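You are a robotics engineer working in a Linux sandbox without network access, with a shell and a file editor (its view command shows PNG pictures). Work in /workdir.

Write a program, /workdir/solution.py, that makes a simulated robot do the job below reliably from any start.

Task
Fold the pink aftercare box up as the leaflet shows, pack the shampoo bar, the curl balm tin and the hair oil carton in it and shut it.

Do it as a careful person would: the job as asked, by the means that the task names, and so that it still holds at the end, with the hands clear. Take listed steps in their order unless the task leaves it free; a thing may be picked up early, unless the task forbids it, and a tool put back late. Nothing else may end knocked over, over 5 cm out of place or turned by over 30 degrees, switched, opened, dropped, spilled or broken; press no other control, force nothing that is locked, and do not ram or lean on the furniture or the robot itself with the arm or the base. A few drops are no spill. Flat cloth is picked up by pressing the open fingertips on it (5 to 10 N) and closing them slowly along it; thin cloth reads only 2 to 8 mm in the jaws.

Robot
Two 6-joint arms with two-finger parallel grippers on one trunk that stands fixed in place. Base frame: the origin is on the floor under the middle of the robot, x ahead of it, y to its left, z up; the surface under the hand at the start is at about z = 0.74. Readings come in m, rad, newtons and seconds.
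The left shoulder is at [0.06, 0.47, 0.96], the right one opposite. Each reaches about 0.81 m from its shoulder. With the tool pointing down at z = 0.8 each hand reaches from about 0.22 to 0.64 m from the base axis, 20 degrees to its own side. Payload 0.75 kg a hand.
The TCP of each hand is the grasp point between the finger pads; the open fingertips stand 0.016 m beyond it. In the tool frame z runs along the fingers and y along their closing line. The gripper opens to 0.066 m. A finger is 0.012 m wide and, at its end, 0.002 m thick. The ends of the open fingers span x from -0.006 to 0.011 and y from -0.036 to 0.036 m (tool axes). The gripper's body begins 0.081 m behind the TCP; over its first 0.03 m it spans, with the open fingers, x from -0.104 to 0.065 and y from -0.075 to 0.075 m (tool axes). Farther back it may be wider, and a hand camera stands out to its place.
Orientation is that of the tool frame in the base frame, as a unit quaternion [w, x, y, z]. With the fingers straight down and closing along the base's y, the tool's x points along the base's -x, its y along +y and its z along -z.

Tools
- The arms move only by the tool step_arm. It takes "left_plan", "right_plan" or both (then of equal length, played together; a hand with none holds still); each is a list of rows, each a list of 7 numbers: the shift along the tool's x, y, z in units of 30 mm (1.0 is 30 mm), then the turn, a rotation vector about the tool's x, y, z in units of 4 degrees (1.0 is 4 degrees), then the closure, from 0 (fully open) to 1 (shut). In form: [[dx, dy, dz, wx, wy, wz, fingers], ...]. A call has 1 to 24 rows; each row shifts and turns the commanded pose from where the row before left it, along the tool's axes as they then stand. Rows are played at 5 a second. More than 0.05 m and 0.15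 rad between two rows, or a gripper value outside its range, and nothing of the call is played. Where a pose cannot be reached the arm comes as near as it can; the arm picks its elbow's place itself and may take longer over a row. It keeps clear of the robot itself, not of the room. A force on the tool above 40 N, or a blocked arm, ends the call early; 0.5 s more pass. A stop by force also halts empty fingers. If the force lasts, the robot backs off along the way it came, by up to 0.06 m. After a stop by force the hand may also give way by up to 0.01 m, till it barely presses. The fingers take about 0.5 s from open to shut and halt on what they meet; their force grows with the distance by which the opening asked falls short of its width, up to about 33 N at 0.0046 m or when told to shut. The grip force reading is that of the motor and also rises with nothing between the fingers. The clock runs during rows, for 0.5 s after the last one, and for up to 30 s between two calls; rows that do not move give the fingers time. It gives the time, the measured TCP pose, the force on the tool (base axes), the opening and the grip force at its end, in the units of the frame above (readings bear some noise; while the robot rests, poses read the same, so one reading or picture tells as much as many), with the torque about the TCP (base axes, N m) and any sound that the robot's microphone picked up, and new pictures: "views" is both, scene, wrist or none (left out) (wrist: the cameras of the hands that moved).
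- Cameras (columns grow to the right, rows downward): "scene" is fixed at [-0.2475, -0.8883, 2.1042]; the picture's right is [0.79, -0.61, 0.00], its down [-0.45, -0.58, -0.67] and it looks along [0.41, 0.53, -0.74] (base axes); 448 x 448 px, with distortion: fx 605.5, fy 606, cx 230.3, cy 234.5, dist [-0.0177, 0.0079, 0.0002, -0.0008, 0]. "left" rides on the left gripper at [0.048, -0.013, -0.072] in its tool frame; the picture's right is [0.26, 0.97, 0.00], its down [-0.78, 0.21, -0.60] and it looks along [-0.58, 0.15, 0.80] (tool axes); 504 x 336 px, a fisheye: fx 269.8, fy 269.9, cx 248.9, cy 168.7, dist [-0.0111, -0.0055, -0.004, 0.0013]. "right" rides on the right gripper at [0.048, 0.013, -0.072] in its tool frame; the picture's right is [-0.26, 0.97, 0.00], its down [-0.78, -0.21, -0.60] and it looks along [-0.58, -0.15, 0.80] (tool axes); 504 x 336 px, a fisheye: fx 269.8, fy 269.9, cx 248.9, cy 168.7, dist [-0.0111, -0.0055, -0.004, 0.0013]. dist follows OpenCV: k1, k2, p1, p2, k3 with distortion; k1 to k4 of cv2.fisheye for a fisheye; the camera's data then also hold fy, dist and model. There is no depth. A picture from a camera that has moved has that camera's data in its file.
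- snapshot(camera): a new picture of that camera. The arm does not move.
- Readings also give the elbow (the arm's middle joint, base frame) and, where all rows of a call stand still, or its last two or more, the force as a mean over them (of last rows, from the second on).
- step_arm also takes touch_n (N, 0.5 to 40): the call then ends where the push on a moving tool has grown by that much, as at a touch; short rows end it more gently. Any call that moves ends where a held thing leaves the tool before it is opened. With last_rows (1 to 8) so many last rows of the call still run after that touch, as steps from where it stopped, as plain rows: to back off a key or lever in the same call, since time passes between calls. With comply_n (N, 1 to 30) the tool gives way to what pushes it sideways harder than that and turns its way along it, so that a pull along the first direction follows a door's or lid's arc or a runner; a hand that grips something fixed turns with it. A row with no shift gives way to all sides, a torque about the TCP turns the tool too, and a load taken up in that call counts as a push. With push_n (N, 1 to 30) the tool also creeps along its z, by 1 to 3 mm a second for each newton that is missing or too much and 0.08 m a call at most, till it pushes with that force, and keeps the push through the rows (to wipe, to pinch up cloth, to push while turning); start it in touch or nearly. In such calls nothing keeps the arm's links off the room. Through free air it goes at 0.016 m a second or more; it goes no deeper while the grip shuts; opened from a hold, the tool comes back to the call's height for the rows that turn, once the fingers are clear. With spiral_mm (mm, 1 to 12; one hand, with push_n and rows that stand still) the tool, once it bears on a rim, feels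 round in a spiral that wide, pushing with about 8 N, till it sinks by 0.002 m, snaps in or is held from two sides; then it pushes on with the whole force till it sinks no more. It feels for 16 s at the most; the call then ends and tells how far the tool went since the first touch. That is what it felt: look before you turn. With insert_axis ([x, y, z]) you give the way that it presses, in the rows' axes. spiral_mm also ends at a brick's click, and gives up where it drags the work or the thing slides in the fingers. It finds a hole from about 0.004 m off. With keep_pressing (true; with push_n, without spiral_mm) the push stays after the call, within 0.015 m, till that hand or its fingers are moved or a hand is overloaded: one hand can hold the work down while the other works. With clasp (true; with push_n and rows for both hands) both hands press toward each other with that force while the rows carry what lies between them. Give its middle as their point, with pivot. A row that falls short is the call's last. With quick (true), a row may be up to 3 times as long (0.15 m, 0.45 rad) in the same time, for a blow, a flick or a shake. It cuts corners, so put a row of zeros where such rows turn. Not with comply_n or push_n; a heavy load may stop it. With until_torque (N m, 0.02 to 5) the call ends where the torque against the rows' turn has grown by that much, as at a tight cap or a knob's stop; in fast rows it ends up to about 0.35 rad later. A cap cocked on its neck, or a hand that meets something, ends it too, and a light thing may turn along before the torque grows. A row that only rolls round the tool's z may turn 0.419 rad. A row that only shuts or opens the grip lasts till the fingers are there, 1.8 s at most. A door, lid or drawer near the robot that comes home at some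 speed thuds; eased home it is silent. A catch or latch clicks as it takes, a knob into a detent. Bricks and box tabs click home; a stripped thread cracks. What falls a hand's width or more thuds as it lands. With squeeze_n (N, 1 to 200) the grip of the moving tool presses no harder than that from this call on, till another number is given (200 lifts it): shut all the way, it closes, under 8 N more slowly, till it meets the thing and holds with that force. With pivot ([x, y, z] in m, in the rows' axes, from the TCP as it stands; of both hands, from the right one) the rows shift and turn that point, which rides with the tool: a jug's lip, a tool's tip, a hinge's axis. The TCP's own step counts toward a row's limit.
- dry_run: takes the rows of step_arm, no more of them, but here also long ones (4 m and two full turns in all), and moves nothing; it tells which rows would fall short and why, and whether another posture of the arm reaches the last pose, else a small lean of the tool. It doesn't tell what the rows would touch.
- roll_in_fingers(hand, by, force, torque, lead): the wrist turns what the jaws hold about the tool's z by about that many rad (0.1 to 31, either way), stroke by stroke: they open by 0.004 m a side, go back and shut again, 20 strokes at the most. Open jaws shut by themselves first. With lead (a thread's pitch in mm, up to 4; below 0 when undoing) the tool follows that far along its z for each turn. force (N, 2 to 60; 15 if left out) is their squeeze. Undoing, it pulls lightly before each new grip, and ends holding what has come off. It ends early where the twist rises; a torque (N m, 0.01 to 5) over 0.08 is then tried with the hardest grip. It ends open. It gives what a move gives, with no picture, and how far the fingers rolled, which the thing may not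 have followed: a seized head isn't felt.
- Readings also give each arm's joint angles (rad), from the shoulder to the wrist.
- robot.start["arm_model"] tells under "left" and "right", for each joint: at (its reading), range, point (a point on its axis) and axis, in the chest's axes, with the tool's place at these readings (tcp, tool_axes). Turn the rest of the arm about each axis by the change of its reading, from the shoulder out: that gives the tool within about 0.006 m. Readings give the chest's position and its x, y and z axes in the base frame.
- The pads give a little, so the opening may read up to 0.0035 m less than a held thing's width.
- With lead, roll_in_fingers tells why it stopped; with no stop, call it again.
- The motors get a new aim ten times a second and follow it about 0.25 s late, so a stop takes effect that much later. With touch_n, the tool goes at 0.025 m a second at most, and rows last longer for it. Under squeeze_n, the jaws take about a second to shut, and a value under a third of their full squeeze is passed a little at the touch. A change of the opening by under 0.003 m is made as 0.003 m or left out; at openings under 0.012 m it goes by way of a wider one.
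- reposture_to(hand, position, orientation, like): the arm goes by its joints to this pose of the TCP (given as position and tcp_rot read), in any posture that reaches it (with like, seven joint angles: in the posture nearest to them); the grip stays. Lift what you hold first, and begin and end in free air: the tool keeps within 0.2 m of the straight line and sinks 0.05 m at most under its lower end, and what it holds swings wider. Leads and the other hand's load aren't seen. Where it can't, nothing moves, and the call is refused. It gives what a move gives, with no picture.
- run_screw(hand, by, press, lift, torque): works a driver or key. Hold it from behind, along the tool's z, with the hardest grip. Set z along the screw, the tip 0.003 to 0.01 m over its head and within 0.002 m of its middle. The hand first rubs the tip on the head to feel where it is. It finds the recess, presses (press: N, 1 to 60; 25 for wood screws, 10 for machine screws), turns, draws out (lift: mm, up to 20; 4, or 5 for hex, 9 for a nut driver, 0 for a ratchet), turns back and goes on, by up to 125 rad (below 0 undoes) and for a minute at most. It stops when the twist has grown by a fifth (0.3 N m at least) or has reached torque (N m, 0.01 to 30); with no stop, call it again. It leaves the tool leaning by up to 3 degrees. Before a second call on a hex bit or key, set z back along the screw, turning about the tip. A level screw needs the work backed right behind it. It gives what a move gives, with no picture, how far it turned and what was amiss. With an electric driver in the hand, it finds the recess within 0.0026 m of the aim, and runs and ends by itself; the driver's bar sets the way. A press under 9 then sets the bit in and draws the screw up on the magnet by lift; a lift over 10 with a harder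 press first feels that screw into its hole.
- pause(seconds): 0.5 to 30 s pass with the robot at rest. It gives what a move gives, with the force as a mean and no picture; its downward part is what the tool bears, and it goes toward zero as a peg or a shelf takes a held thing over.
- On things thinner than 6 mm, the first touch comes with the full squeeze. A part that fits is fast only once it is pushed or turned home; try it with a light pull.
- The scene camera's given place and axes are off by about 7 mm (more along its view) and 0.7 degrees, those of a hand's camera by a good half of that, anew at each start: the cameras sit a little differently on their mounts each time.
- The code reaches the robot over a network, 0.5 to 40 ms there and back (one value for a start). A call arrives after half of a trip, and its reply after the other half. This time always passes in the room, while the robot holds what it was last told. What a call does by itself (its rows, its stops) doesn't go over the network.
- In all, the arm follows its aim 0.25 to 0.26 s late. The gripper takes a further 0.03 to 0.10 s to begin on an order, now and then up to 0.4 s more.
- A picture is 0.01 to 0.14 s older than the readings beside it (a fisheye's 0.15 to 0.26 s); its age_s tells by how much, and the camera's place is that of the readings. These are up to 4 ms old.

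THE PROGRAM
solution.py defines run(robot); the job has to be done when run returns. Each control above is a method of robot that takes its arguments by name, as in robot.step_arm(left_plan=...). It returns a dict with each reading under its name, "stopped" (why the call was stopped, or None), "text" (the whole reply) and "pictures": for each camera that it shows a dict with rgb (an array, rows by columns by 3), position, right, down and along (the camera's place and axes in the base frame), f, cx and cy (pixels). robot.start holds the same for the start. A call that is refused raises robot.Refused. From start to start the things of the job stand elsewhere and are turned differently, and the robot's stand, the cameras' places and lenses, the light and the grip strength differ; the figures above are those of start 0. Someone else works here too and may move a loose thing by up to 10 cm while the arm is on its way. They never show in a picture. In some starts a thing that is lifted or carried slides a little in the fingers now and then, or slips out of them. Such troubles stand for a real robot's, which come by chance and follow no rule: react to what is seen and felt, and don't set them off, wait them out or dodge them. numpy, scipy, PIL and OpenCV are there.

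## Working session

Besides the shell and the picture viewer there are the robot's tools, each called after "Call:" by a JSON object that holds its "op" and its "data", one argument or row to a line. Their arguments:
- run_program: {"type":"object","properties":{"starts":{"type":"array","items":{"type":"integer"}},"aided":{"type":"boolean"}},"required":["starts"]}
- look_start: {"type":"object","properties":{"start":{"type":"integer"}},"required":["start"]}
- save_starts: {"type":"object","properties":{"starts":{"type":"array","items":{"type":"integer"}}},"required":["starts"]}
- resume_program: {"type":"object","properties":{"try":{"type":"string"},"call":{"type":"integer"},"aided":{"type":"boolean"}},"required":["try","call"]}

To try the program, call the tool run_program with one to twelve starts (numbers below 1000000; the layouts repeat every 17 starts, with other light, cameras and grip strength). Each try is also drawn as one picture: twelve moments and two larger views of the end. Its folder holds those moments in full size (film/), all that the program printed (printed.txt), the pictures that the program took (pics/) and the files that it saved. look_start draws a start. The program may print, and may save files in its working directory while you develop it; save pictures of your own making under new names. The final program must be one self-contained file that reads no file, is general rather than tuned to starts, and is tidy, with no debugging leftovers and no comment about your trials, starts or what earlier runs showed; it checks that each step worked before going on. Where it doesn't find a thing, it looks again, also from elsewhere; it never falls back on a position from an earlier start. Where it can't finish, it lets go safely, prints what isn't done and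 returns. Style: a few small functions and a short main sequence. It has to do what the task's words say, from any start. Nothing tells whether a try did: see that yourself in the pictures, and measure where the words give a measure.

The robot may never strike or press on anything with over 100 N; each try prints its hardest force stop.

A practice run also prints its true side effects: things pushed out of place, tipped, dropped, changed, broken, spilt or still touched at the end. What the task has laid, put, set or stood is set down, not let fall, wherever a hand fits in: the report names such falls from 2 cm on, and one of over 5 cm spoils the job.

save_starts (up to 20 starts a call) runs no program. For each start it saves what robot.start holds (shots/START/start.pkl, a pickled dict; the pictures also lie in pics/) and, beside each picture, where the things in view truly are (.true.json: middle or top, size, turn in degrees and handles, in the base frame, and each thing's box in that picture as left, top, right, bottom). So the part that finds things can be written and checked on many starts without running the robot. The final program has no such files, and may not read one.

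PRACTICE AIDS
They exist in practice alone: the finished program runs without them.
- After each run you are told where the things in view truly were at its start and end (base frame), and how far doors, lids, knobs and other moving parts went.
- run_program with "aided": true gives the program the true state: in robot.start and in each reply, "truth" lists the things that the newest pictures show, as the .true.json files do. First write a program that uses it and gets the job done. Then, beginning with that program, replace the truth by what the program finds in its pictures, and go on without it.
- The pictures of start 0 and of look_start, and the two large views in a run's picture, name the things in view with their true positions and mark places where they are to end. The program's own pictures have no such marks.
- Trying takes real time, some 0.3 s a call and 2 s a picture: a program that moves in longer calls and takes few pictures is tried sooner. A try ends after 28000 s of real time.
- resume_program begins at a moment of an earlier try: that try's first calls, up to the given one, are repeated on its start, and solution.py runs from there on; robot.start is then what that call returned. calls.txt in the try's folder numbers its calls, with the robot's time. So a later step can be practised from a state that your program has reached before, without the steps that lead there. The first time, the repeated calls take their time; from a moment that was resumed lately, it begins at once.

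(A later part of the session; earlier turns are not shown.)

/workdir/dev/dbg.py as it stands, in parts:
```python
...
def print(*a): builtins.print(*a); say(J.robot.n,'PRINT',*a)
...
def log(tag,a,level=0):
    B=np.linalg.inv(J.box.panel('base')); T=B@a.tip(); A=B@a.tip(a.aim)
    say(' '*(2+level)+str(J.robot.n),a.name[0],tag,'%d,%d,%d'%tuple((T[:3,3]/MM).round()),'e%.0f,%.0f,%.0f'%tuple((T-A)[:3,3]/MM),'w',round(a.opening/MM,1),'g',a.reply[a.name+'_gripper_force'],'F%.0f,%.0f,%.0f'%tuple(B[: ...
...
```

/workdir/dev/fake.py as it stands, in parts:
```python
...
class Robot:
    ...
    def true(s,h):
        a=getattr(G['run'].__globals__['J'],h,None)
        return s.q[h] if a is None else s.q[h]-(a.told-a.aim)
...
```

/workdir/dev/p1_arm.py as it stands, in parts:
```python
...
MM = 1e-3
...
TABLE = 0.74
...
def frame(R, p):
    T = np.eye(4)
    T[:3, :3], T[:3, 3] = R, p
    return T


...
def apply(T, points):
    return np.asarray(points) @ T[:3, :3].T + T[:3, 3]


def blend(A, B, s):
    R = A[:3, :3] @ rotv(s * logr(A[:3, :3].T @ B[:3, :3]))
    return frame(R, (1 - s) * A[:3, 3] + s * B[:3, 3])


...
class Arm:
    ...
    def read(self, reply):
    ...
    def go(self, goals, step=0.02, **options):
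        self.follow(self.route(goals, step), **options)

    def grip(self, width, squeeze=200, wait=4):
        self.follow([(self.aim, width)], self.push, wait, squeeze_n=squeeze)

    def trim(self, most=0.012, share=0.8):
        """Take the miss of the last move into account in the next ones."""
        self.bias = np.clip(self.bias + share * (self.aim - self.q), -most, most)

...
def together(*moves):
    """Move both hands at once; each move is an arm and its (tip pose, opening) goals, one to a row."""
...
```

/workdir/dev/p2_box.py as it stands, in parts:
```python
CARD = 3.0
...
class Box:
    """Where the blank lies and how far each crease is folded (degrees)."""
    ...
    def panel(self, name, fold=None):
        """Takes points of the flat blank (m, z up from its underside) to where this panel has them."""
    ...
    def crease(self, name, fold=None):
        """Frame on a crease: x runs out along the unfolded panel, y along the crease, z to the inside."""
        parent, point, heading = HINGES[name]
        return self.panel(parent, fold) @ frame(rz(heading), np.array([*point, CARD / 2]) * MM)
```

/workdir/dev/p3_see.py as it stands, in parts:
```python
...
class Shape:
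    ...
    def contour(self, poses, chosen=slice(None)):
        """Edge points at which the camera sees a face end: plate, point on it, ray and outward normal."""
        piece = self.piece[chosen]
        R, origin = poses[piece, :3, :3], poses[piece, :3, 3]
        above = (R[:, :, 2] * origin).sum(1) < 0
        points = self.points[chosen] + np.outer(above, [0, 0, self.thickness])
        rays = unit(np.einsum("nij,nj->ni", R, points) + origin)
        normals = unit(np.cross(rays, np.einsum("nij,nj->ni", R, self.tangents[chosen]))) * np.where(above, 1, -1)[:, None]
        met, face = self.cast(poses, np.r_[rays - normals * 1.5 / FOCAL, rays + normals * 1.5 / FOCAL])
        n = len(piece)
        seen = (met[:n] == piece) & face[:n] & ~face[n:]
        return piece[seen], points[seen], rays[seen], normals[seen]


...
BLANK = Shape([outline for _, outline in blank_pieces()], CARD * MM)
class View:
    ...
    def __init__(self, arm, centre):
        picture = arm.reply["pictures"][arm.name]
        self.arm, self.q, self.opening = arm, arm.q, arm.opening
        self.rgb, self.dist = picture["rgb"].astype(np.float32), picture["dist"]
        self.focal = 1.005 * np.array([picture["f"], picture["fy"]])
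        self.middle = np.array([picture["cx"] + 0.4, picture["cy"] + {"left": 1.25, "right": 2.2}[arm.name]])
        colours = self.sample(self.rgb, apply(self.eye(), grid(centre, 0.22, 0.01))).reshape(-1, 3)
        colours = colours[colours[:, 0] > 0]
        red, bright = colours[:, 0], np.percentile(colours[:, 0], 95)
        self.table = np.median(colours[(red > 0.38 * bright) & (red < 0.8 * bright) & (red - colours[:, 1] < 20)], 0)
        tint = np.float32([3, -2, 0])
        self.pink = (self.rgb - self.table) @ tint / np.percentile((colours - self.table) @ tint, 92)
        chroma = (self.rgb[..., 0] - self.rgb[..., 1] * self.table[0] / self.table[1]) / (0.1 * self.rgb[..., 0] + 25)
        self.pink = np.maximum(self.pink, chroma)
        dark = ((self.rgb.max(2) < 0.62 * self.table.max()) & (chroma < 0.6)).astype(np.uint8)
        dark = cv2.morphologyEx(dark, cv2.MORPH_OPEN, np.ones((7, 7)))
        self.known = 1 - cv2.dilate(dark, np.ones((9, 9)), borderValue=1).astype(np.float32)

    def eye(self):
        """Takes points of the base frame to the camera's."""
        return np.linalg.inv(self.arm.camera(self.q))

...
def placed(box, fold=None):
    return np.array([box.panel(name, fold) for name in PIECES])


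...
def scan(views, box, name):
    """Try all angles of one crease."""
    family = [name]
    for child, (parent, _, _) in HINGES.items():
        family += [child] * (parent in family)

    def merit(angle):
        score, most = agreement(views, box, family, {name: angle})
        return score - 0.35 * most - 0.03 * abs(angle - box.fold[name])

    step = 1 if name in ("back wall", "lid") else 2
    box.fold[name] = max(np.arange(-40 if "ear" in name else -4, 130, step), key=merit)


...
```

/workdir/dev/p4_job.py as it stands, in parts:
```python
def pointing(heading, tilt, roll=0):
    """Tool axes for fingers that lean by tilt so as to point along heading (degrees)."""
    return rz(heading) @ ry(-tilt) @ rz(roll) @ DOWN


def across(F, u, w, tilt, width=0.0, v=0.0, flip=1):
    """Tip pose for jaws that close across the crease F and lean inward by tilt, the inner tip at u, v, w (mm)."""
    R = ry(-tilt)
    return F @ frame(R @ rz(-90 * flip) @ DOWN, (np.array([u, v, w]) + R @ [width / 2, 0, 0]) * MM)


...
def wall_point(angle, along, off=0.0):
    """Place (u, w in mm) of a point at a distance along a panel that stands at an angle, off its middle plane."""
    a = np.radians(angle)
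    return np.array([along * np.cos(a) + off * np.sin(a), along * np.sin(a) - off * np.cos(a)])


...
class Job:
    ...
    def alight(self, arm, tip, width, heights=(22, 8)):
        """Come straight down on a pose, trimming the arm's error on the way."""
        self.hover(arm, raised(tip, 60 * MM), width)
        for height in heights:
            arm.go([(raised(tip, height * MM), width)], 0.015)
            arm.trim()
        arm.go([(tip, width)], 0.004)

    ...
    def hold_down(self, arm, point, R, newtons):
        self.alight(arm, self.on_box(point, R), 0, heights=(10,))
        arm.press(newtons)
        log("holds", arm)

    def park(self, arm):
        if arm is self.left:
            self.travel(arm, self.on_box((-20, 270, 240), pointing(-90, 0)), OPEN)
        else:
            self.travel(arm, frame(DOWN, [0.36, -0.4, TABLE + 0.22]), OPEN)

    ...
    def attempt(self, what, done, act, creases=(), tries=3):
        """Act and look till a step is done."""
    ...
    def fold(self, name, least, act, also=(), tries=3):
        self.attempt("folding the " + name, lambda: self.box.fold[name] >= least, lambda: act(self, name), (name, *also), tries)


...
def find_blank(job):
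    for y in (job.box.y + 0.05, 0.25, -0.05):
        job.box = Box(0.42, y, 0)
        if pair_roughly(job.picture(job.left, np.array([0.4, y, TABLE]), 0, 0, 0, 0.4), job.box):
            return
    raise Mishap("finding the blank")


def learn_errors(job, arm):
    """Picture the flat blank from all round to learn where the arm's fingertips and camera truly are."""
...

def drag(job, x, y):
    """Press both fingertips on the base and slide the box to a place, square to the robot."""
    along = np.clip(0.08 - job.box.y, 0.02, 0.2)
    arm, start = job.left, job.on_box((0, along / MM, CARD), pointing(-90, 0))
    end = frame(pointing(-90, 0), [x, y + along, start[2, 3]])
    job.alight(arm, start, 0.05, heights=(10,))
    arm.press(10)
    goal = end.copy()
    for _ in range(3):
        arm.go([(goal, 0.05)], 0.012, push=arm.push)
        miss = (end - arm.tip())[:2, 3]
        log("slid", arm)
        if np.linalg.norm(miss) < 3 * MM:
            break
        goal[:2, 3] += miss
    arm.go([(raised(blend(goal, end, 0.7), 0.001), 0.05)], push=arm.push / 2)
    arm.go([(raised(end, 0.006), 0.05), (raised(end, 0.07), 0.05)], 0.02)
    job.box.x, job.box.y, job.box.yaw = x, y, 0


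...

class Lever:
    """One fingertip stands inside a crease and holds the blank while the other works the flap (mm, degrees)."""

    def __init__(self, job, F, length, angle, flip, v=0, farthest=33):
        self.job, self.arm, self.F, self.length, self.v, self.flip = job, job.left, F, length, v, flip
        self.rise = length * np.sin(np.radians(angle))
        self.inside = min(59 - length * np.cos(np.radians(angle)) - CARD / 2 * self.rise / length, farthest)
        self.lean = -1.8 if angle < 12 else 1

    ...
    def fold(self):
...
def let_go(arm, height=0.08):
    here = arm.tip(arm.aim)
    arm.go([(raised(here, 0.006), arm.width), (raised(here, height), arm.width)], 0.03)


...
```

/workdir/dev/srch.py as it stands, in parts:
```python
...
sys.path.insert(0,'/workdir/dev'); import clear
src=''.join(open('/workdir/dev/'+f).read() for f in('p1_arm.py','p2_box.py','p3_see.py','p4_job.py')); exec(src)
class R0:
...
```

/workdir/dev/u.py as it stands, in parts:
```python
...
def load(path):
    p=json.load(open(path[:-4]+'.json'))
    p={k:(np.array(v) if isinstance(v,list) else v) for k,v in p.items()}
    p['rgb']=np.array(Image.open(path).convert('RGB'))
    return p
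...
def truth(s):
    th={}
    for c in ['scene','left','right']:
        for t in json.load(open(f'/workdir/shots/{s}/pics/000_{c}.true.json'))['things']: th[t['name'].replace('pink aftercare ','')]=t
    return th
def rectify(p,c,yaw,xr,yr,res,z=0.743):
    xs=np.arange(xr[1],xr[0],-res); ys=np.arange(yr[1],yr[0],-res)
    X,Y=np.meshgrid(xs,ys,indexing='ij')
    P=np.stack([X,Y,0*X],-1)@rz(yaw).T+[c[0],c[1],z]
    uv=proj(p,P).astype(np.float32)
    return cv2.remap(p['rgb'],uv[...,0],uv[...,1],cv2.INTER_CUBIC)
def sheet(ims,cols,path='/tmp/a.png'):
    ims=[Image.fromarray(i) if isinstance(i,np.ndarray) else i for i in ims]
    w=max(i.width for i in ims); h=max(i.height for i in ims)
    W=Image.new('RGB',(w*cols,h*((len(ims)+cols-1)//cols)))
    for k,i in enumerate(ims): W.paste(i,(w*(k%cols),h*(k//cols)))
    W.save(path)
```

```bash
cd /workdir/dev; cat show.py; cat v.py; cat bench.py; python3 show.py 065_start16 112; python3 - <<'E'
import json,glob
for s in range(17):
    seen={}
    for f in glob.glob('/workdir/shots/%d/pics/*.true.json'%s)+glob.glob('/workdir/shots/%d/*.true.json'%s):
        d=json.load(open(f)); d=d if isinstance(d,list) else d.get('things',d)
        for t in d:
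            if isinstance(t,dict) and ('leaf' in t['name'] or t['name'] in('pink aftercare box','goods tray')): seen[t['name']]=(t['centre'][:2],t['yaw'],t.get('size'))
    print(s,[(k[:8],v[0],v[1]) for k,v in seen.items()])
E
```

```text
# usage: show.py run call [est] : pictures of a look with the true (or fitted) model
exec(open('/workdir/dev/v.py').read())
L=[l for l in looks(sys.argv[1]) if l['n']==int(sys.argv[2])][0]; b=mkbox(L['after']); V=[unpack(d) for d in L['views']]
if len(sys.argv)<4: truefold(L,b)
def d2(v):
    im=cv2.resize(np.dstack([(v.pink*120+20).clip(0,255).astype(np.uint8)]*3),None,fx=2,fy=2,interpolation=cv2.INTER_CUBIC)
    for u,w in v.pixels(BLANK.contour(v.eye()@placed(b))[2]): cv2.circle(im,(int((u+.5)*2),int((w+.5)*2)),1,(0,200,0),-1)
    return im[::-1,::-1]
sheet([cv2.resize(v.rgb.astype(np.uint8),None,fx=2,fy=2,interpolation=cv2.INTER_CUBIC)[::-1,::-1][140:,100:900].copy() for v in V]+[d2(v)[140:,100:900].copy() for v in V],len(V))
# offline vision harness
import sys,pickle,numpy as np,glob,json,time,copy
sys.path.insert(0,'/workdir/dev')
from u import sheet
exec(''.join(open('/workdir/dev/'+f).read() for f in('p1_arm.py','p2_box.py','p3_see.py')))
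np.set_printoptions(precision=3,suppress=True,linewidth=200)
class R0:
    def __init__(s,n=7): s.start=pickle.load(open(f'/workdir/shots/{n}/start.pkl','rb'))
def draw(view,poses,scale=2,pink=False):
    im=view.rgb.astype(np.uint8) if not pink else np.dstack([(view.pink*200+30).clip(0,255).astype(np.uint8)]*3)
    im=im.copy(); im[view.known<.5]=im[view.known<.5]//2+np.uint8([0,0,60])
    im=cv2.resize(im,None,fx=scale,fy=scale,interpolation=cv2.INTER_CUBIC)
    for u,v in view.pixels(BLANK.contour(poses)[2]): cv2.circle(im,(int((u+.5)*scale),int((v+.5)*scale)),1,(0,200,0),-1)
    return im[::-1,::-1].copy()
def log_score(score,r,c):
    global SC
    s=score.copy(); s[max(r-20,0):r+20,max(c-20,0):c+20]=0; SC=(round(float(score.max()),2),round(float(s.max()),2))
def looks(run):
    f=open(glob.glob('/workdir/runs/%s*/looks.pkl'%run)[-1],'rb'); o=[]
    while 1:
        try: o.append(pickle.load(f))
        except EOFError: return o
_arms={}
def unpack(d,seed=7):
    a=copy.copy(_arms.setdefault(d['hand'],Arm(R0(seed),d['hand']))); a.mount=d['mount']; a.correct(d['errors']); a.q=d['q']; a.opening=d['opening']
    a.reply={'pictures':{d['hand']:{**d['picture'],'rgb':cv2.imdecode(d['picture']['rgb'],1)}}}
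    return View(a,d['centre'])
def mkbox(st):
    b=Box(*st[:3]); b.fold=dict(st[3]); return b
def truefold(L,b):
    for n in HINGES:
        if n in L['truth']: b.fold[n]=L['truth'][n]['now']
    return b
# usage: bench.py run [run...] : refit the saved looks
exec(open('/workdir/dev/v.py').read())
SH={n:''.join(w[0] for w in n.split())+(n.split()[-1][1] if n in('lid','left side','right side') else '') for n in HINGES}
for run in sys.argv[1:]:
    run,*sel=run.split(':'); g=None
    for L in looks(run):
        if L['kind']!='box' or sel and str(L['n']) not in sel: continue
        V=[unpack(d) for d in L['views']]; b=mkbox(L['before']); T=L['truth']
        for n in HINGES:
            if abs(b.fold[n])<4 and n in T and abs(T[n]['now'])<2: b.fold[n]=0.
        t=time.time(); q=fit_box(V,b,L['names']); t=time.time()-t; d=np.array([(b.x-T['']['centre'][0])/MM,(b.y-T['']['centre'][1])/MM,b.yaw-T['']['yaw']]) if '' in T else np.zeros(3)
        if g is None: g=d
        print(run,L['n'],'q%.2f %.1fs'%(q,t),'err %.0f %.0f %.1f'%tuple(d-g),*['%s:%.0f[%.0f]'%(SH[n],b.fold[n],T[n]['now']) for n in HINGES if n in T and (n in L['names'] and len(L['names'])<7 or abs(T[n]['now']-b.fold[n])>2.5)])
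0 [('pink aft', [0.457, 0.053], 24.0), ('goods tr', [0.467, -0.281], -107.0)]
1 [('pink aft', [0.371, 0.029], 13.0)]
2 [('pink aft', [0.447, 0.147], -11.0), ('goods tr', [0.45, -0.181], 94.0)]
3 [('pink aft', [0.437, -0.007], -6.0), ('goods tr', [0.431, -0.323], 120.0)]
4 [('pink aft', [0.422, 0.079], 31.0), ('goods tr', [0.422, -0.303], -171.0)]
5 [('pink aft', [0.388, 0.106], -8.0), ('goods tr', [0.419, -0.22], -151.0)]
6 [('pink aft', [0.47, 0.101], -11.0), ('goods tr', [0.459, -0.211], 71.0)]
7 [('pink aft', [0.379, 0.065], 5.0), ('goods tr', [0.417, -0.285], 103.0)]
8 [('pink aft', [0.477, 0.137], 24.0), ('goods tr', [0.438, -0.21], 82.0)]
9 [('pink aft', [0.495, 0.214], -8.0), ('goods tr', [0.519, -0.086], -74.0)]
10 [('pink aft', [0.441, 0.227], -9.0), ('goods tr', [0.37, -0.075], 104.0)]
11 [('pink aft', [0.423, 0.181], 24.0), ('goods tr', [0.405, -0.152], 104.0)]
12 [('pink aft', [0.43, 0.19], -2.0), ('goods tr', [0.405, -0.173], -101.0)]
13 [('pink aft', [0.388, 0.112], -11.0), ('goods tr', [0.417, -0.254], 113.0)]
14 [('pink aft', [0.381, 0.161], 21.0), ('goods tr', [0.396, -0.208], 159.0)]
15 [('pink aft', [0.446, 0.118], -6.0), ('goods tr', [0.383, -0.203], 163.0)]
16 [('pink aft', [0.406, 0.212], -2.0)]
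```

View /tmp/a.png

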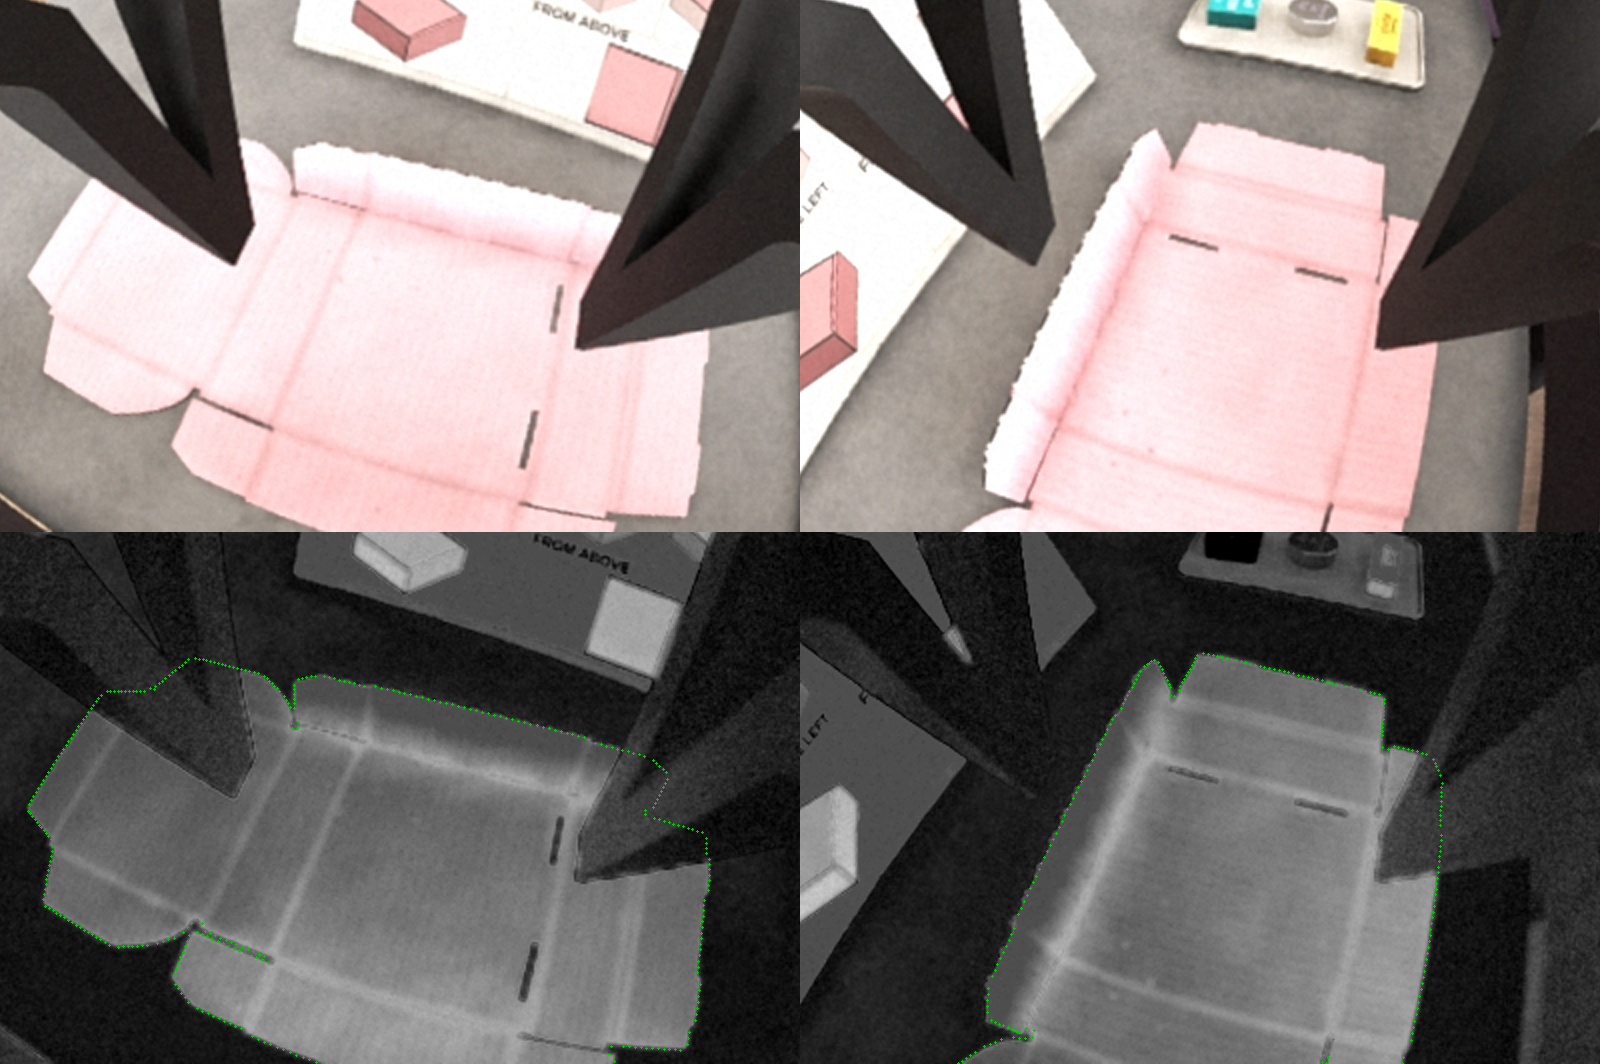

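```bash
cd /workdir/dev; cat top.py | head -40; cat u.py | head -60
```

```text
import sys
from u import *
ims=[]
for s in map(int,sys.argv[1:]):
    p=load(f'/workdir/shots/{s}/pics/000_scene.png')
    im=np.ascontiguousarray(rectify(p,(0,0),0,(0.0,.85),(-.55,.6),.002))
    for x in np.arange(0,.85,.1): cv2.line(im,(0,int((.85-x)/.002)),(8,int((.85-x)/.002)),(0,255,0)); cv2.putText(im,'%.1f'%x,(8,int((.85-x)/.002)),0,.35,(0,255,0))
    for y in np.arange(-.5,.6,.1): cv2.putText(im,'|%.1f'%y,(int((.6-y)/.002),10),0,.35,(0,255,0))
    cv2.putText(im,str(s),(40,40),0,.7,(255,255,0),2); ims.append(im)
sheet(ims,min(3,len(ims)))
import json, numpy as np, cv2, glob, os, pickle
from PIL import Image
from scipy.spatial.transform import Rotation as Rot
np.set_printoptions(precision=4,suppress=True,linewidth=200)
def load(path):
    p=json.load(open(path[:-4]+'.json'))
    p={k:(np.array(v) if isinstance(v,list) else v) for k,v in p.items()}
    p['rgb']=np.array(Image.open(path).convert('RGB'))
    return p
def camR(p):
    R=np.c_[p['right'],p['down'],p['along']]; U,_,V=np.linalg.svd(R); return U@V
def projc(p,c):
    c=np.asarray(c,float); k=p['dist']
    if p['model']=='fisheye':
        r=np.hypot(c[...,0],c[...,1])+1e-12; t=np.arctan2(r,c[...,2]); t2=t*t
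        s=t*(1+t2*(k[0]+t2*(k[1]+t2*(k[2]+t2*k[3]))))/r
        x,y=c[...,0]*s,c[...,1]*s
    else:
        x,y=c[...,0]/c[...,2],c[...,1]/c[...,2]; r2=x*x+y*y; s=1+r2*(k[0]+r2*(k[1]+r2*k[4]))
        x,y=x*s+2*k[2]*x*y+k[3]*(r2+2*x*x), y*s+k[2]*(r2+2*y*y)+2*k[3]*x*y
    return np.stack([p['f']*x+p['cx'],p['fy']*y+p['cy']],-1)
def proj(p,X): return projc(p,(np.asarray(X)-p['position'])@camR(p))
def rz(a): return Rot.from_euler('z',a,degrees=True).as_matrix()
def ry(a): return Rot.from_euler('y',a,degrees=True).as_matrix()
def rx(a): return Rot.from_euler('x',a,degrees=True).as_matrix()
def truth(s):
    th={}
    for c in ['scene','left','right']:
        for t in json.load(open(f'/workdir/shots/{s}/pics/000_{c}.true.json'))['things']: th[t['name'].replace('pink aftercare ','')]=t
    return th
def rectify(p,c,yaw,xr,yr,res,z=0.743):
    xs=np.arange(xr[1],xr[0],-res); ys=np.arange(yr[1],yr[0],-res)
    X,Y=np.meshgrid(xs,ys,indexing='ij')
    P=np.stack([X,Y,0*X],-1)@rz(yaw).T+[c[0],c[1],z]
    uv=proj(p,P).astype(np.float32)
    return cv2.remap(p['rgb'],uv[...,0],uv[...,1],cv2.INTER_CUBIC)
def sheet(ims,cols,path='/tmp/a.png'):
    ims=[Image.fromarray(i) if isinstance(i,np.ndarray) else i for i in ims]
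    w=max(i.width for i in ims); h=max(i.height for i in ims)
    W=Image.new('RGB',(w*cols,h*((len(ims)+cols-1)//cols)))
    for k,i in enumerate(ims): W.paste(i,(w*(k%cols),h*(k//cols)))
    W.save(path)
```

```bash
cd /workdir/dev; cat > top2.py <<'E'
exec(open('/workdir/dev/v.py').read())
from u import load,rectify,truth
ims=[]; res=.0022
for s in map(int,sys.argv[1:]):
    p=load(f'/workdir/shots/{s}/pics/000_scene.png'); t=truth(s)['box']
    im=np.ascontiguousarray(rectify(p,(0,0),0,(0.1,.8),(-.3,.6),res))
    for col,b in (((0,255,0),Box(.388,max(.17,t['centre'][1]),t['yaw'])),((0,0,255),Box(.388,max(.17,t['centre'][1]),0))):
        P=placed(b)[BLANK.piece]; X=np.einsum('nij,nj->ni',P[:,:3,:3],BLANK.points)+P[:,:3,3]
        for x,y,_ in X[::2]: im[int((.8-x)/res),min(int((.6-y)/res),im.shape[1]-1)]=col
    cv2.putText(im,str(s),(10,25),0,.7,(255,255,0),2); ims.append(im)
sheet(ims,4)
E
python3 top2.py 0 1 4 8 11 14 2 3 5 6 7 13
```

```text
(no output)
```

View /tmp/a.png

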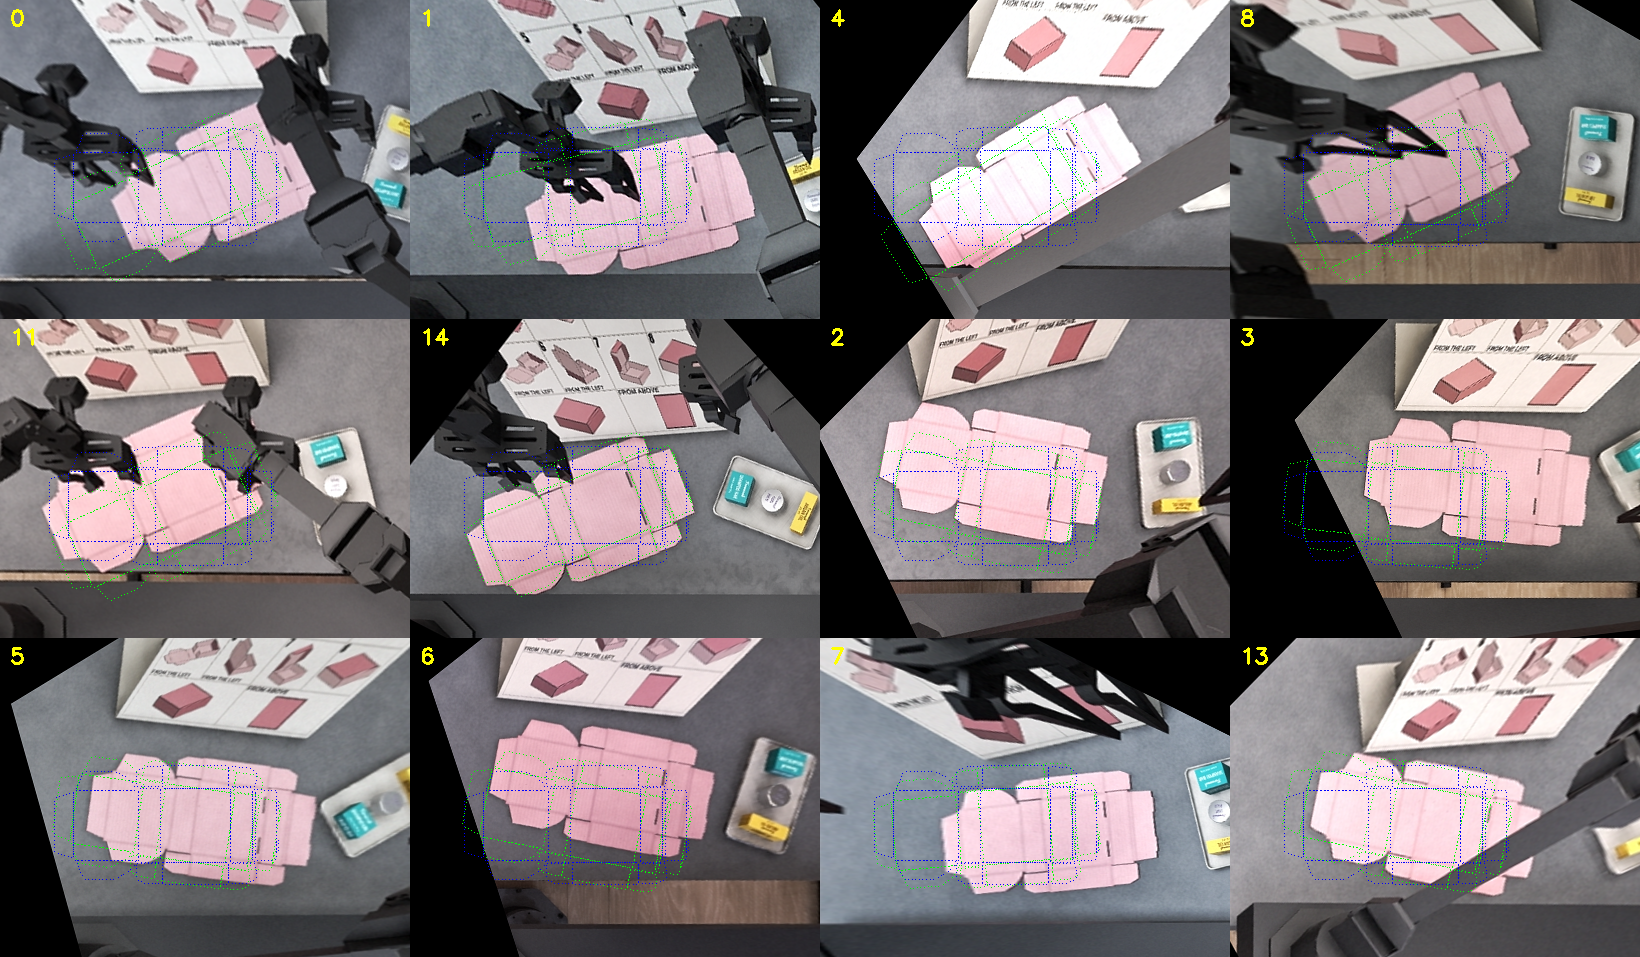

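```bash
cd /workdir/dev
python3 - <<'E'
s=open('p3_see.py').read()
s=s.replace("""        self.pink = np.maximum(self.pink, chroma)
""","""        glare = cv2.morphologyEx(np.clip((self.rgb[..., 0] - 215) / 35, 0, 1), cv2.MORPH_OPEN, np.ones((5, 5)))
        self.pink = np.max([self.pink, chroma, np.where(glare > 0, 0.8 * glare, -1)], 0)
""")
s=s.replace("""    box.fold[name] = max(np.arange(-40 if "ear" in name else -4, 130, step), key=merit)""",
"""    angles = np.arange(-40, 130, step) if "ear" in name or name in ("wall top", "inner wall") else np.arange(-4, 102, step)
    box.fold[name] = max(angles, key=merit)""")
open('p3_see.py','w').write(s)
E
(python3 bench.py 065_start16 > /tmp/b1.txt &  python3 bench.py 059 060 061 063 064 > /tmp/b2.txt; wait); cat /tmp/b1.txt /tmp/b2.txt
```

```text
065_start16 32 q0.94 0.8s err 0 0 0.0
065_start16 92 q0.95 1.0s err -1 1 -0.2 rsi:41[41]
065_start16 112 q0.93 0.9s err 0 0 0.6 rsi:70[71]
065_start16 128 q0.94 1.0s err -0 0 0.1
065_start16 175 q0.94 0.8s err 0 -0 0.2 lsi:41[42]
065_start16 195 q0.94 0.9s err -0 -0 -0.1 lsi:69[69]
065_start16 217 q0.90 2.9s err 0 0 -0.3 lsi:82[81] lfe:-3[-3] lbe:-4[-3]
065_start16 233 q0.94 1.1s err 0 0 0.5
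065_start16 253 q0.94 1.3s err 0 0 0.4 rfe:2[1]
065_start16 266 q0.94 1.3s err 0 0 0.4 rbe:89[91]
065_start16 288 q0.92 1.8s err -0 0 0.5 lfe:90[89]
065_start16 302 q0.92 1.1s err -0 0 0.6 lbe:90[90]
065_start16 331 q0.89 2.4s err 0 -0 -0.2 lfe:92[89] wt:13[8] iw:0[10]
065_start16 359 q0.90 3.0s err 0 -1 0.7 lfe:92[89] fw:0[1] wt:22[22] iw:10[10]
065_start16 387 q0.91 2.7s err -1 0 0.6 lfe:92[89] fw:0[1] wt:24[23] iw:10[11]
065_start16 415 q0.91 2.9s err 0 1 0.5 fw:0[1] wt:17[23] iw:16[11]
059 31 q0.86 0.9s err 0 0 0.0
059 90 q0.91 1.0s err -0 -0 0.7 rsi:58[60]
059 108 q0.93 1.1s err -0 -1 0.6 rsi:72[74]
059 128 q0.92 2.6s err 1 0 0.7 rsi:80[81] lsi:5[0] rfe:-1[-1] rbe:-1[-1]
059 149 q0.91 1.9s err -0 -0 -0.1 rsi:85[86] rfe:-8[-7] rbe:-8[-7]
059 165 q0.91 0.6s err 0 -0 0.6
059 199 q0.93 1.1s err 1 -0 0.3 lsi:68[68]
059 221 q0.94 2.2s err -0 0 0.8 lsi:78[77] lfe:-1[-1] lbe:-0[-1]
059 242 q0.92 2.2s err -0 0 0.2 lsi:87[87] lfe:-23[-24] lbe:-23[-24]
060 256 q0.93 0.9s err 0 0 0.0
060 276 q0.92 1.2s err 0 -0 -0.3 rfe:90[89]
060 290 q0.91 1.1s err 0 -0 -0.7 rbe:89[91]
060 309 q0.90 1.2s err -0 0 -0.2 lfe:91[90]
060 322 q0.88 0.9s err -0 1 -0.1 lbe:92[92]
060 335 q0.91 1.1s err -0 1 -0.1 lbe:96[96]
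060 363 q0.90 2.3s err -0 -0 -0.3 wt:0[0] iw:0[-0]
060 388 q0.91 2.3s err -1 1 -0.5 wt:0[0] iw:0[-0]
060 414 q0.90 2.0s err -0 1 -0.9 wt:0[0] iw:0[-0]
060 440 q0.92 1.7s err -0 0 -0.5 wt:0[0] iw:4[-0]
061 328 q0.88 0.7s err 0 0 0.0 lbe:92[92]
061 357 q0.89 1.7s err 1 -0 0.2 wt:10[3] iw:0[7]
061 384 q0.92 2.2s err 1 -0 0.2 fw:48[46] wt:19[19] iw:7[9]
061 400 q0.93 0.5s err 1 0 0.2 iw:7[9]
061 439 q0.23 3.9s err -326 1038 128.2 lsi:80[90] fw:91[88] wt:28[96] iw:100[57] bw:58[1] llw:76[0]
061 443 q0.25 9.6s err -319 1106 142.9 rsi:99[90] lsi:77[90] rfe:98[90] rbe:110[90] lfe:112[90] lbe:61[91] fw:99[88] wt:14[96] iw:100[57] bw:95[1] llw:101[0]
061 448 q0.17 9.0s err -328 1063 127.2 rsi:87[90] lsi:53[90] rfe:102[90] rbe:102[90] lfe:122[90] lbe:79[91] fw:98[88] wt:10[96] iw:128[57] bw:82[1] llw:14[0]
063 439 q0.90 0.7s err 0 0 0.0 fw:89[90]
063 463 q0.68 3.4s err -0 2 -0.5 bw:36[34] li:0[0] rlw:0[0] llw:0[0] lf:0[1]
063 476 q0.65 2.9s err -0 2 -0.3 bw:35[34] li:0[-2] rlw:78[79] lf:0[-5]
063 489 q0.76 3.1s err -1 1 -0.2 bw:34[34] li:0[-3] llw:80[79] lf:0[-5]
063 503 q0.76 3.0s err -1 1 -0.2 bw:0[3] li:0[-1] lf:74[73]
063 525 q0.86 3.2s err -1 1 -0.4 bw:0[2] li:0[-0] rlw:89[88]
063 546 q0.82 3.2s err -1 1 -0.3 rbe:88[90] wt:79[82] bw:0[2] li:0[-0] llw:91[90]
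063 563 q0.88 3.0s err 0 1 -0.3 rbe:88[90] wt:79[82] bw:35[35] li:0[0]
063 572 q0.91 0.5s err 0 1 -0.3
064 635 q0.77 0.7s err 0 0 0.0 wt:78[81] rlw:93[88] lf:32[72]
064 662 q0.88 3.7s err 1 -0 -0.6 wt:78[81] bw:86[88] li:94[95] rlw:70[88] llw:99[90] lf:48[85]
```

```bash
cd /workdir/runs; sed -n '/STAGE fold_front/,/^387 LOOK/p' 065_start16/log.txt | cut -c1-150; grep -n 'glance' 065_start16/log.txt | awk '{printf "%s%s:%s/%s ", $2,$3,$5,$7}'; echo; sed -n '/^357 LOOK/,/^384 LOOK/p' 061_start7/log.txt | cut -c1-150
```

```text
305 STAGE fold_front t521 real 483
  307 l glance 0.29 of 91 err -0 2 0.6
   313 l caught -1,-153,3 e-1,0,1 w 60.1 g 13.5 F-5,5,23 (394 211 1 y-3 t0) lsi:82 lbe:90
   314 l rock 24 -1,-149,16 e-1,-2,1 w 58.4 g 7.9 F2,-2,25 (394 211 1 y-3 t0) wt:17 iw:15
   315 l rock 2 -2,-152,5 e-2,-3,1 w 58.1 g 13.6 F-1,-1,19 (394 212 1 y-3 t0) wt:3 iw:2
   316 l jaws -1 64 -3,-154,3 e-3,-2,1 w 65.3 g 0.1 F-2,-1,21 (394 214 1 y-3 t0)
   318 l caught -3,-150,2 e-3,2,0 w 58.1 g 8.2 F-0,-0,28 (394 214 1 y-3 t0)
   319 l rock 16 -3,-149,12 e-3,-1,1 w 57.1 g 6.3 F0,-1,28 (394 214 1 y-3 t0) wt:14 iw:12
   320 l rock 32 -2,-144,19 e-2,-0,1 w 55.4 g 8.7 F-4,4,32 (394 214 1 y-3 t0) wt:26 iw:19
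   321 l rock 44 -2,-142,23 e-2,-3,1 w 51.8 g 5.0 F0,-1,22 (394 214 1 y-3 t0) iw:31
   322 l jaws 44 55 -2,-143,24 e-2,-3,1 w 54.1 g 0.1 F-5,2,15 (394 214 1 y-3 t0) wt:8 iw:10
   324 l jaws 0 66 -2,-155,4 e-2,-2,1 w 64.4 g 0.1 F-3,1,10 (393 216 1 y-3 t0)
  326 l off 1,-152,61 e1,2,-4 w 66.0 g 0.1 F1,1,-4 (393 217 1 y-3 t0)
331 LOOK t570 q0.71 (390 217 -3) err 0 -0 -0.2 lfe:92[89] wt:12[8] iw:0[10] peak 33
  333 l glance 0.36 of 88 err 0 -0 -0.2
  337 l holds 2,47,4 e2,1,-0 w 0.0 g 22.4 F3,-1,16 (393 217 0 y-3 t0)
  339 r glance 0.79 of 74 err 0 -0 -0.2
   343 r raise -23,-150,19 e2,1,-1 w 49.8 g 0.0 F-3,-5,2 (393 217 0 y-3 t0)
   344 r raise -23,-146,37 e2,-1,-8 w 49.8 g 0.4 F0,0,-5 (393 217 0 y-3 t0) fw:2 wt:14 iw:15
   345 r raise -23,-135,53 e2,-4,-14 w 50.2 g 1.9 F1,-1,-6 (393 217 1 y-3 t1) wt:25 iw:25
   346 r raise -22,-115,78 e3,-3,-8 w 50.2 g 1.8 F-5,-9,-1 (393 217 4 y-3 t3) wt:50 iw:28 bw:3
   347 r raise -23,-88,98 e2,1,-1 w 49.8 g 0.1 F-4,-7,2 (393 218 0 y-3 t0) wt:22 iw:10 bw:0
   348 r raise -23,-50,96 e2,-0,-2 w 49.8 g 0.1 F-5,-9,1 (393 218 0 y-3 t0)
   349 r raise -23,-36,88 e2,-0,-1 w 49.8 g 0.0 F-6,-10,1 (393 218 0 y-3 t0)
   350 r raise -23,-29,79 e2,1,-1 w 49.8 g 0.0 F-6,-11,0 (393 218 0 y-3 t0)
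359 LOOK t610 q0.75 (387 219 -3) err -0 -0 0.6 lfe:92[89] fw:0 wt:19[22] iw:7[10] peak 19
  361 l glance 0.36 of 89 err -0 -0 0.6
  365 l holds 3,46,4 e3,0,-0 w 0.0 g 22.4 F4,-0,15 (390 219 0 y-4 t0)
  367 r glance 0.67 of 70 err -0 -0 0.6
   371 r raise -22,-150,20 e3,1,1 w 49.8 g 0.0 F-3,-5,2 (390 219 0 y-3 t0)
   372 r raise -23,-145,42 e2,-1,-3 w 49.8 g 0.3 F-1,1,-4 (390 219 0 y-3 t0)
   373 r raise -23,-133,60 e2,-2,-7 w 50.2 g 1.1 F-0,-0,-6 (390 219 0 y-3 t0) wt:40 iw:19
   374 r raise -24,-112,87 e1,-0,2 w 49.8 g 0.0 F-3,-6,1 (390 219 0 y-3 t0) wt:23 iw:11
   375 r raise -23,-87,100 e2,2,2 w 49.8 g 0.2 F-5,-7,1 (390 219 0 y-3 t0)
   376 r raise -24,-51,99 e1,-1,2 w 49.8 g 0.1 F-4,-9,1 (390 219 0 y-3 t0)
   377 r raise -24,-36,91 e1,0,2 w 49.8 g 0.1 F-6,-10,1 (390 219 0 y-3 t0)
   378 r raise -23,-29,83 e2,1,3 w 49.8 g 0.0 F-6,-10,2 (390 219 0 y-3 t0)
387 LOOK t650 q0.66 (384 221 -3) err -0 0 0.7 rsi:105[71] rfe:3 fw:0 wt:21 iw:9 peak 18
18l:0.81/148 50l:0.88/111 94l:0.88/88 114l:0.54/115 130l:0.66/134 177l:0.62/111 197l:0.73/123 219l:0.50/98 235r:0.87/89 241l:0.56/226 255l:0.46/206 271r:0.17/83 276l:0.49/73 290l:0.83/114 307l:0.29/91 333l:0.36/88 339r:0.79/74 361l:0.36/89 367r:0.67/70 389l:0.15/79 395r:0.44/76 
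357 LOOK t593 q0.89 (388 176 -2) err 1 0 0.5 wt:10[3] iw:0[7] peak 33
  362 l holds 0,47,2 e0,1,-2 w 0.0 g 24.9 F0,-1,12 (393 172 0 y-2 t0)
   368 r raise -24,-152,21 e1,-1,2 w 49.8 g 0.5 F-2,-4,2 (393 172 0 y-2 t0)
   369 r raise -25,-146,41 e-0,-2,-4 w 49.8 g 0.6 F1,-1,-6 (393 172 0 y-2 t0) fw:8 wt:8 iw:12
   370 r raise -24,-134,61 e1,-3,-6 w 50.1 g 0.8 F0,-2,-5 (393 172 0 y-2 t0) fw:17 wt:14 iw:18
   371 r raise -23,-115,82 e2,-3,-3 w 50.0 g 1.3 F-4,-5,-1 (393 172 0 y-2 t0) fw:37
   372 r raise -22,-92,98 e3,-3,-0 w 49.8 g 1.2 F-5,-7,1 (393 172 0 y-2 t0) fw:56
   373 r raise -23,-52,99 e2,-2,2 w 49.8 g 0.2 F-4,-9,2 (393 172 0 y-2 t0) fw:87 wt:11 iw:15
   374 r raise -22,-39,92 e3,-3,3 w 50.0 g 0.7 F-7,-12,3 (393 172 0 y-2 t0) rfe:92 lfe:93 fw:91 wt:24 iw:23
   375 r raise -22,-31,85 e3,-1,5 w 49.8 g 0.1 F-6,-11,4 (393 172 0 y-2 t0) wt:44
384 LOOK t631 q0.92 (386 178 -2) err 1 -0 0.6 fw:48 wt:19 iw:7[9] peak 15
```

```bash
cd /workdir/dev; cat fake.py; python3 - <<'E'
s=open('p4_job.py').read()
a=s.index('def drag(job, x, y):'); b=s.index('class Lever:')
s=s[:a]+'''def shove(job, x, y):
    """Press a hand on each end of the flat blank and slide it to a place, square to the robot."""
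    start, end, paths = job.box.panel("base"), frame(np.eye(3), [x, y, TABLE]), []
    for arm, point, R in ((job.left, (40, 180, CARD), pointing(-40, 10)), (job.right, (-45, -150, CARD), pointing(55, 31))):
        job.hold_down(arm, point, start[:3, :3].T @ R, 11)
        paths.append((arm, [(frame(R, apply(blend(start, end, s), np.array(point) * MM)), 0) for s in np.arange(1, 21) / 20]))
    together(*paths)
    for keep in (1, 1, 0):
        for arm, _ in paths:
            log("slid", arm)
            arm.trim(0.04 * keep, 1)
        together(*[(arm, path[-1:] * 2) for arm, path in paths])
    job.box.x, job.box.y, job.box.yaw = x, y, 0
    let_go(job.right)
    job.park(job.right)
    let_go(job.left)


def carry(job, x, y):
    """Take the box by its standing right side and set it at a place, square to the robot."""
    arm, box = job.left, job.box

    def grasp(u=0.0, height=27.0):
        return across(box.crease("right side"), u, height, 0)

    job.alight(arm, grasp(wall_point(box.fold["right side"], 40)[0]), 40 * MM, heights=(30,))
    arm.grip(0, 15, wait=6)
    box.x, box.y, box.yaw = x, y, 0
    arm.go([(grasp(0, 28), 0)], 0.012)
    arm.trim()
    arm.go([(grasp(), 0)], wait=1)
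    log("carried", arm)
    arm.go([(grasp(), 0.02), (grasp(0, 32), 0.036), (grasp(0, 90), 0.04)], 0.015, squeeze_n=200)


def bring(job, x, y, within=0.014):
    box = job.box
    move = carry if box.fold["right side"] > 60 else shove
    job.attempt("moving the box into reach", lambda: max(abs(box.x - x), abs(box.y - y)) < within and abs(box.yaw) < 5,
                lambda: move(job, x, y), tries=4)


def centre(job, within=0.014):
    """Bring the blank where both hands reach it, no nearer to the tray than it lay."""
    bring(job, 0.39 if job.box.fold["right side"] > 60 else 0.378, max(0.17, job.first_y), within)


def get_ready(job):
    job.park(job.right)
    find_blank(job)
    for _ in range(2):
        for arm in (job.left, job.right):
            learn_errors(job, arm)
            job.park(arm)
        job.first_y = job.first_y or job.box.y
        centre(job)


'''+s[b:]
open('p4_job.py','w').write(s)
E
```

```text
# kinematic stand-in for the robot: checks that a program runs and stays in reach.  usage: fake.py [start] [json of folds/pose]
import sys,pickle,os,json,numpy as np,runpy,glob,copy
from scipy.spatial.transform import Rotation
sys.path.insert(0,'/workdir/dev'); import clear
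os.environ['FAKE']='1'; D='/tmp/fake'+sys.argv[1]; os.makedirs(D,exist_ok=True); os.chdir(D)
G=runpy.run_path('/workdir/solution.py')
class Robot:
    class Refused(Exception): pass
    def __init__(s,seed,box=None,fold={}):
        s.start=pickle.load(open(f'/workdir/shots/{seed}/start.pkl','rb'))
        s.arms={h:G['Arm'](s,h) for h in('left','right')}; s.w={h:.066 for h in s.arms}; s.t=0; s.n=0; s.worst={}
        s.cmd={h:a.chain(a.q)[0] for h,a in s.arms.items()}; s.q={h:a.q.copy() for h,a in s.arms.items()}
        T=list({t['name']:t for f in glob.glob(f'/workdir/shots/{seed}/pics/*.true.json') for t in json.load(open(f))['things']}.values())
        s.truth=[t for t in T if isinstance(t,dict)]
        s.leaf=[clear.skin([(x,y,z) for x in(-210,210) for y,z in((-96,0),(96,0),(38,265))],8)@G['rz'](t['yaw']).T+[t['centre'][0]*1000,t['centre'][1]*1000,740] for t in s.truth if abs(t.get('size',[0])[0]-.42)<.01]; s.leaf=[clear.skin([(x,y,z) for y in(-30,450) for x,z in((560,740),(750,740),(695,1005))],8)]
        if box:
            for t in s.truth:
                if t['name']=='pink aftercare box': t['centre'][:2]=box[:2]; t['yaw']=box[2]
        s.truth=[t for t in s.truth if t['name'][19:] not in fold]+[dict(name='pink aftercare box '+k,now=v) for k,v in fold.items()]
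        s.start['truth']=s.truth
    def ik(s,h,T,q):
        a=s.arms[h]; q,m=a.solve(G['frame'](T[:3,:3],G['apply'](T,G['TIP'])),q)
        if m>.006: print('call',s.n,h,'falls short by',round(m,3))
        return q
    def held(s,h):
        for f,_ in __import__('traceback').walk_stack(None):
            if f.f_code.co_name=='put_in': return G['GOODS'][f.f_locals['name']][0][1]/1000
        return 0
    def true(s,h):
        a=getattr(G['run'].__globals__['J'],h,None)
        return s.q[h] if a is None else s.q[h]-(a.told-a.aim)
    def check(s):
        J=G['run'].__globals__['J']
        if J is None or os.environ.get('FAST'): return
        H={h:clear.hand(getattr(J,h),s.true(h),s.w[h]) for h in s.q}
        d=clear.near(H['left'],H['right']) if np.linalg.norm(H['left']['rail'][0]-H['right']['rail'][0])<450 else (999,)
        if d[0]<s.worst.get('hands',(35,))[0]: s.worst['hands']=d
        for h in s.moved:
            body={k:v for k,v in H[h].items() if k[0]!='f'}
            if min(v[:,2].min() for v in body.values())<940:
                d=clear.near(body,clear.panels(J.box))
                if d[0]<s.worst.get(h,(12,))[0]: s.worst[h]=d
            if s.leaf and max(v[:,0].max() for v in H[h].values())>480:
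                d=clear.near(H[h],{'leaf':s.leaf[0]})
                if d[0]<s.worst.get(h+' leaf',(25,))[0]: s.worst[h+' leaf']=d
            x=min(v[v[:,2]<950,0].min(initial=999) for k,v in H[h].items() if k!='fore')
            if x<s.worst.get(h+' x',(175,))[0]: s.worst[h+' x']=(x,)
    def reply(s,views=None,cams=()):
        if s.worst: print('call',s.n+1,[f.name for f in __import__('traceback').extract_stack() if 'solution' in f.filename][2:-3],{k:(round(v[0]),*v[1:]) for k,v in s.worst.items()}); s.worst={}
        s.n+=1; r=dict(heard='click' if any(f.f_code.co_name=='press_ridge' for f,_ in __import__('traceback').walk_stack(None)) else None,stopped=None,text='',time_s=s.t,truth=s.truth,pictures={})
        for h,a in s.arms.items():
            T=a.chain(s.true(h))[0]; x,y,z,w=Rotation.from_matrix(T[:3,:3]).as_quat()
            r.update({h+'_position':T[:3,3].tolist(),h+'_tcp_rot':[w,x,y,z],h+'_ft_force':(-getattr(getattr(G['run'].__globals__['J'],h,None),'push',np.zeros(3))).tolist(),h+'_mean force':[0,0,0],h+'_wrist_torque':[0,0,0],h+'_width':s.w[h],h+'_gripper_force':0,h+'_joint angles':np.insert(s.true(h),2,0).tolist()})
        return r
    def step_arm(s,left_plan=None,right_plan=None,views=None,**o):
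        bad=set(o)-{'touch_n','last_rows','comply_n','push_n','keep_pressing','squeeze_n','quick','pivot'}; assert not bad,bad
        if left_plan and right_plan: assert len(left_plan)==len(right_plan)
        for h,plan in(('left',left_plan),('right',right_plan)):
            if plan is None: continue
            assert 1<=len(plan)<=24,len(plan); json.dumps(plan)
            for row in plan:
                assert np.linalg.norm(row[:3])*.03<=.05 and np.radians(np.linalg.norm(row[3:6])*4)<=.15 and 0<=row[6]<=1,row
                s.cmd[h]=s.cmd[h]@G['frame'](G['rotv'](np.radians(np.array(row[3:6])*4)),np.array(row[:3])*.03)
                s.q[h]=s.ik(h,s.cmd[h],s.q[h]); s.w[h]=max((1-row[6])*.066,s.held(h)); s.moved=[h]
                if any(row[:6]): s.check()
        s.t+=.5+.2*len(left_plan or right_plan)
        return s.reply()
    def reposture_to(s,hand,position,orientation,like):
        w,x,y,z=orientation; s.cmd[hand]=G['frame'](Rotation.from_quat([x,y,z,w]).as_matrix(),position)
        q0=s.q[hand]; q1=s.ik(hand,s.cmd[hand],np.delete(like,2)); s.moved=[hand]
        for k in np.linspace(0,1,8): s.q[hand]=q0+k*(q1-q0); s.check()
        s.t+=3; return s.reply()
    def snapshot(s,camera): return s.reply()
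    def pause(s,seconds): s.t+=seconds; return s.reply()
if __name__=='__main__':
    r=Robot(int(sys.argv[1]) if len(sys.argv)>1 else 7,*(eval(sys.argv[2]) if len(sys.argv)>2 else ()))
    G['run'](r); print('ok',r.n,'calls',round(r.t),'s')
```

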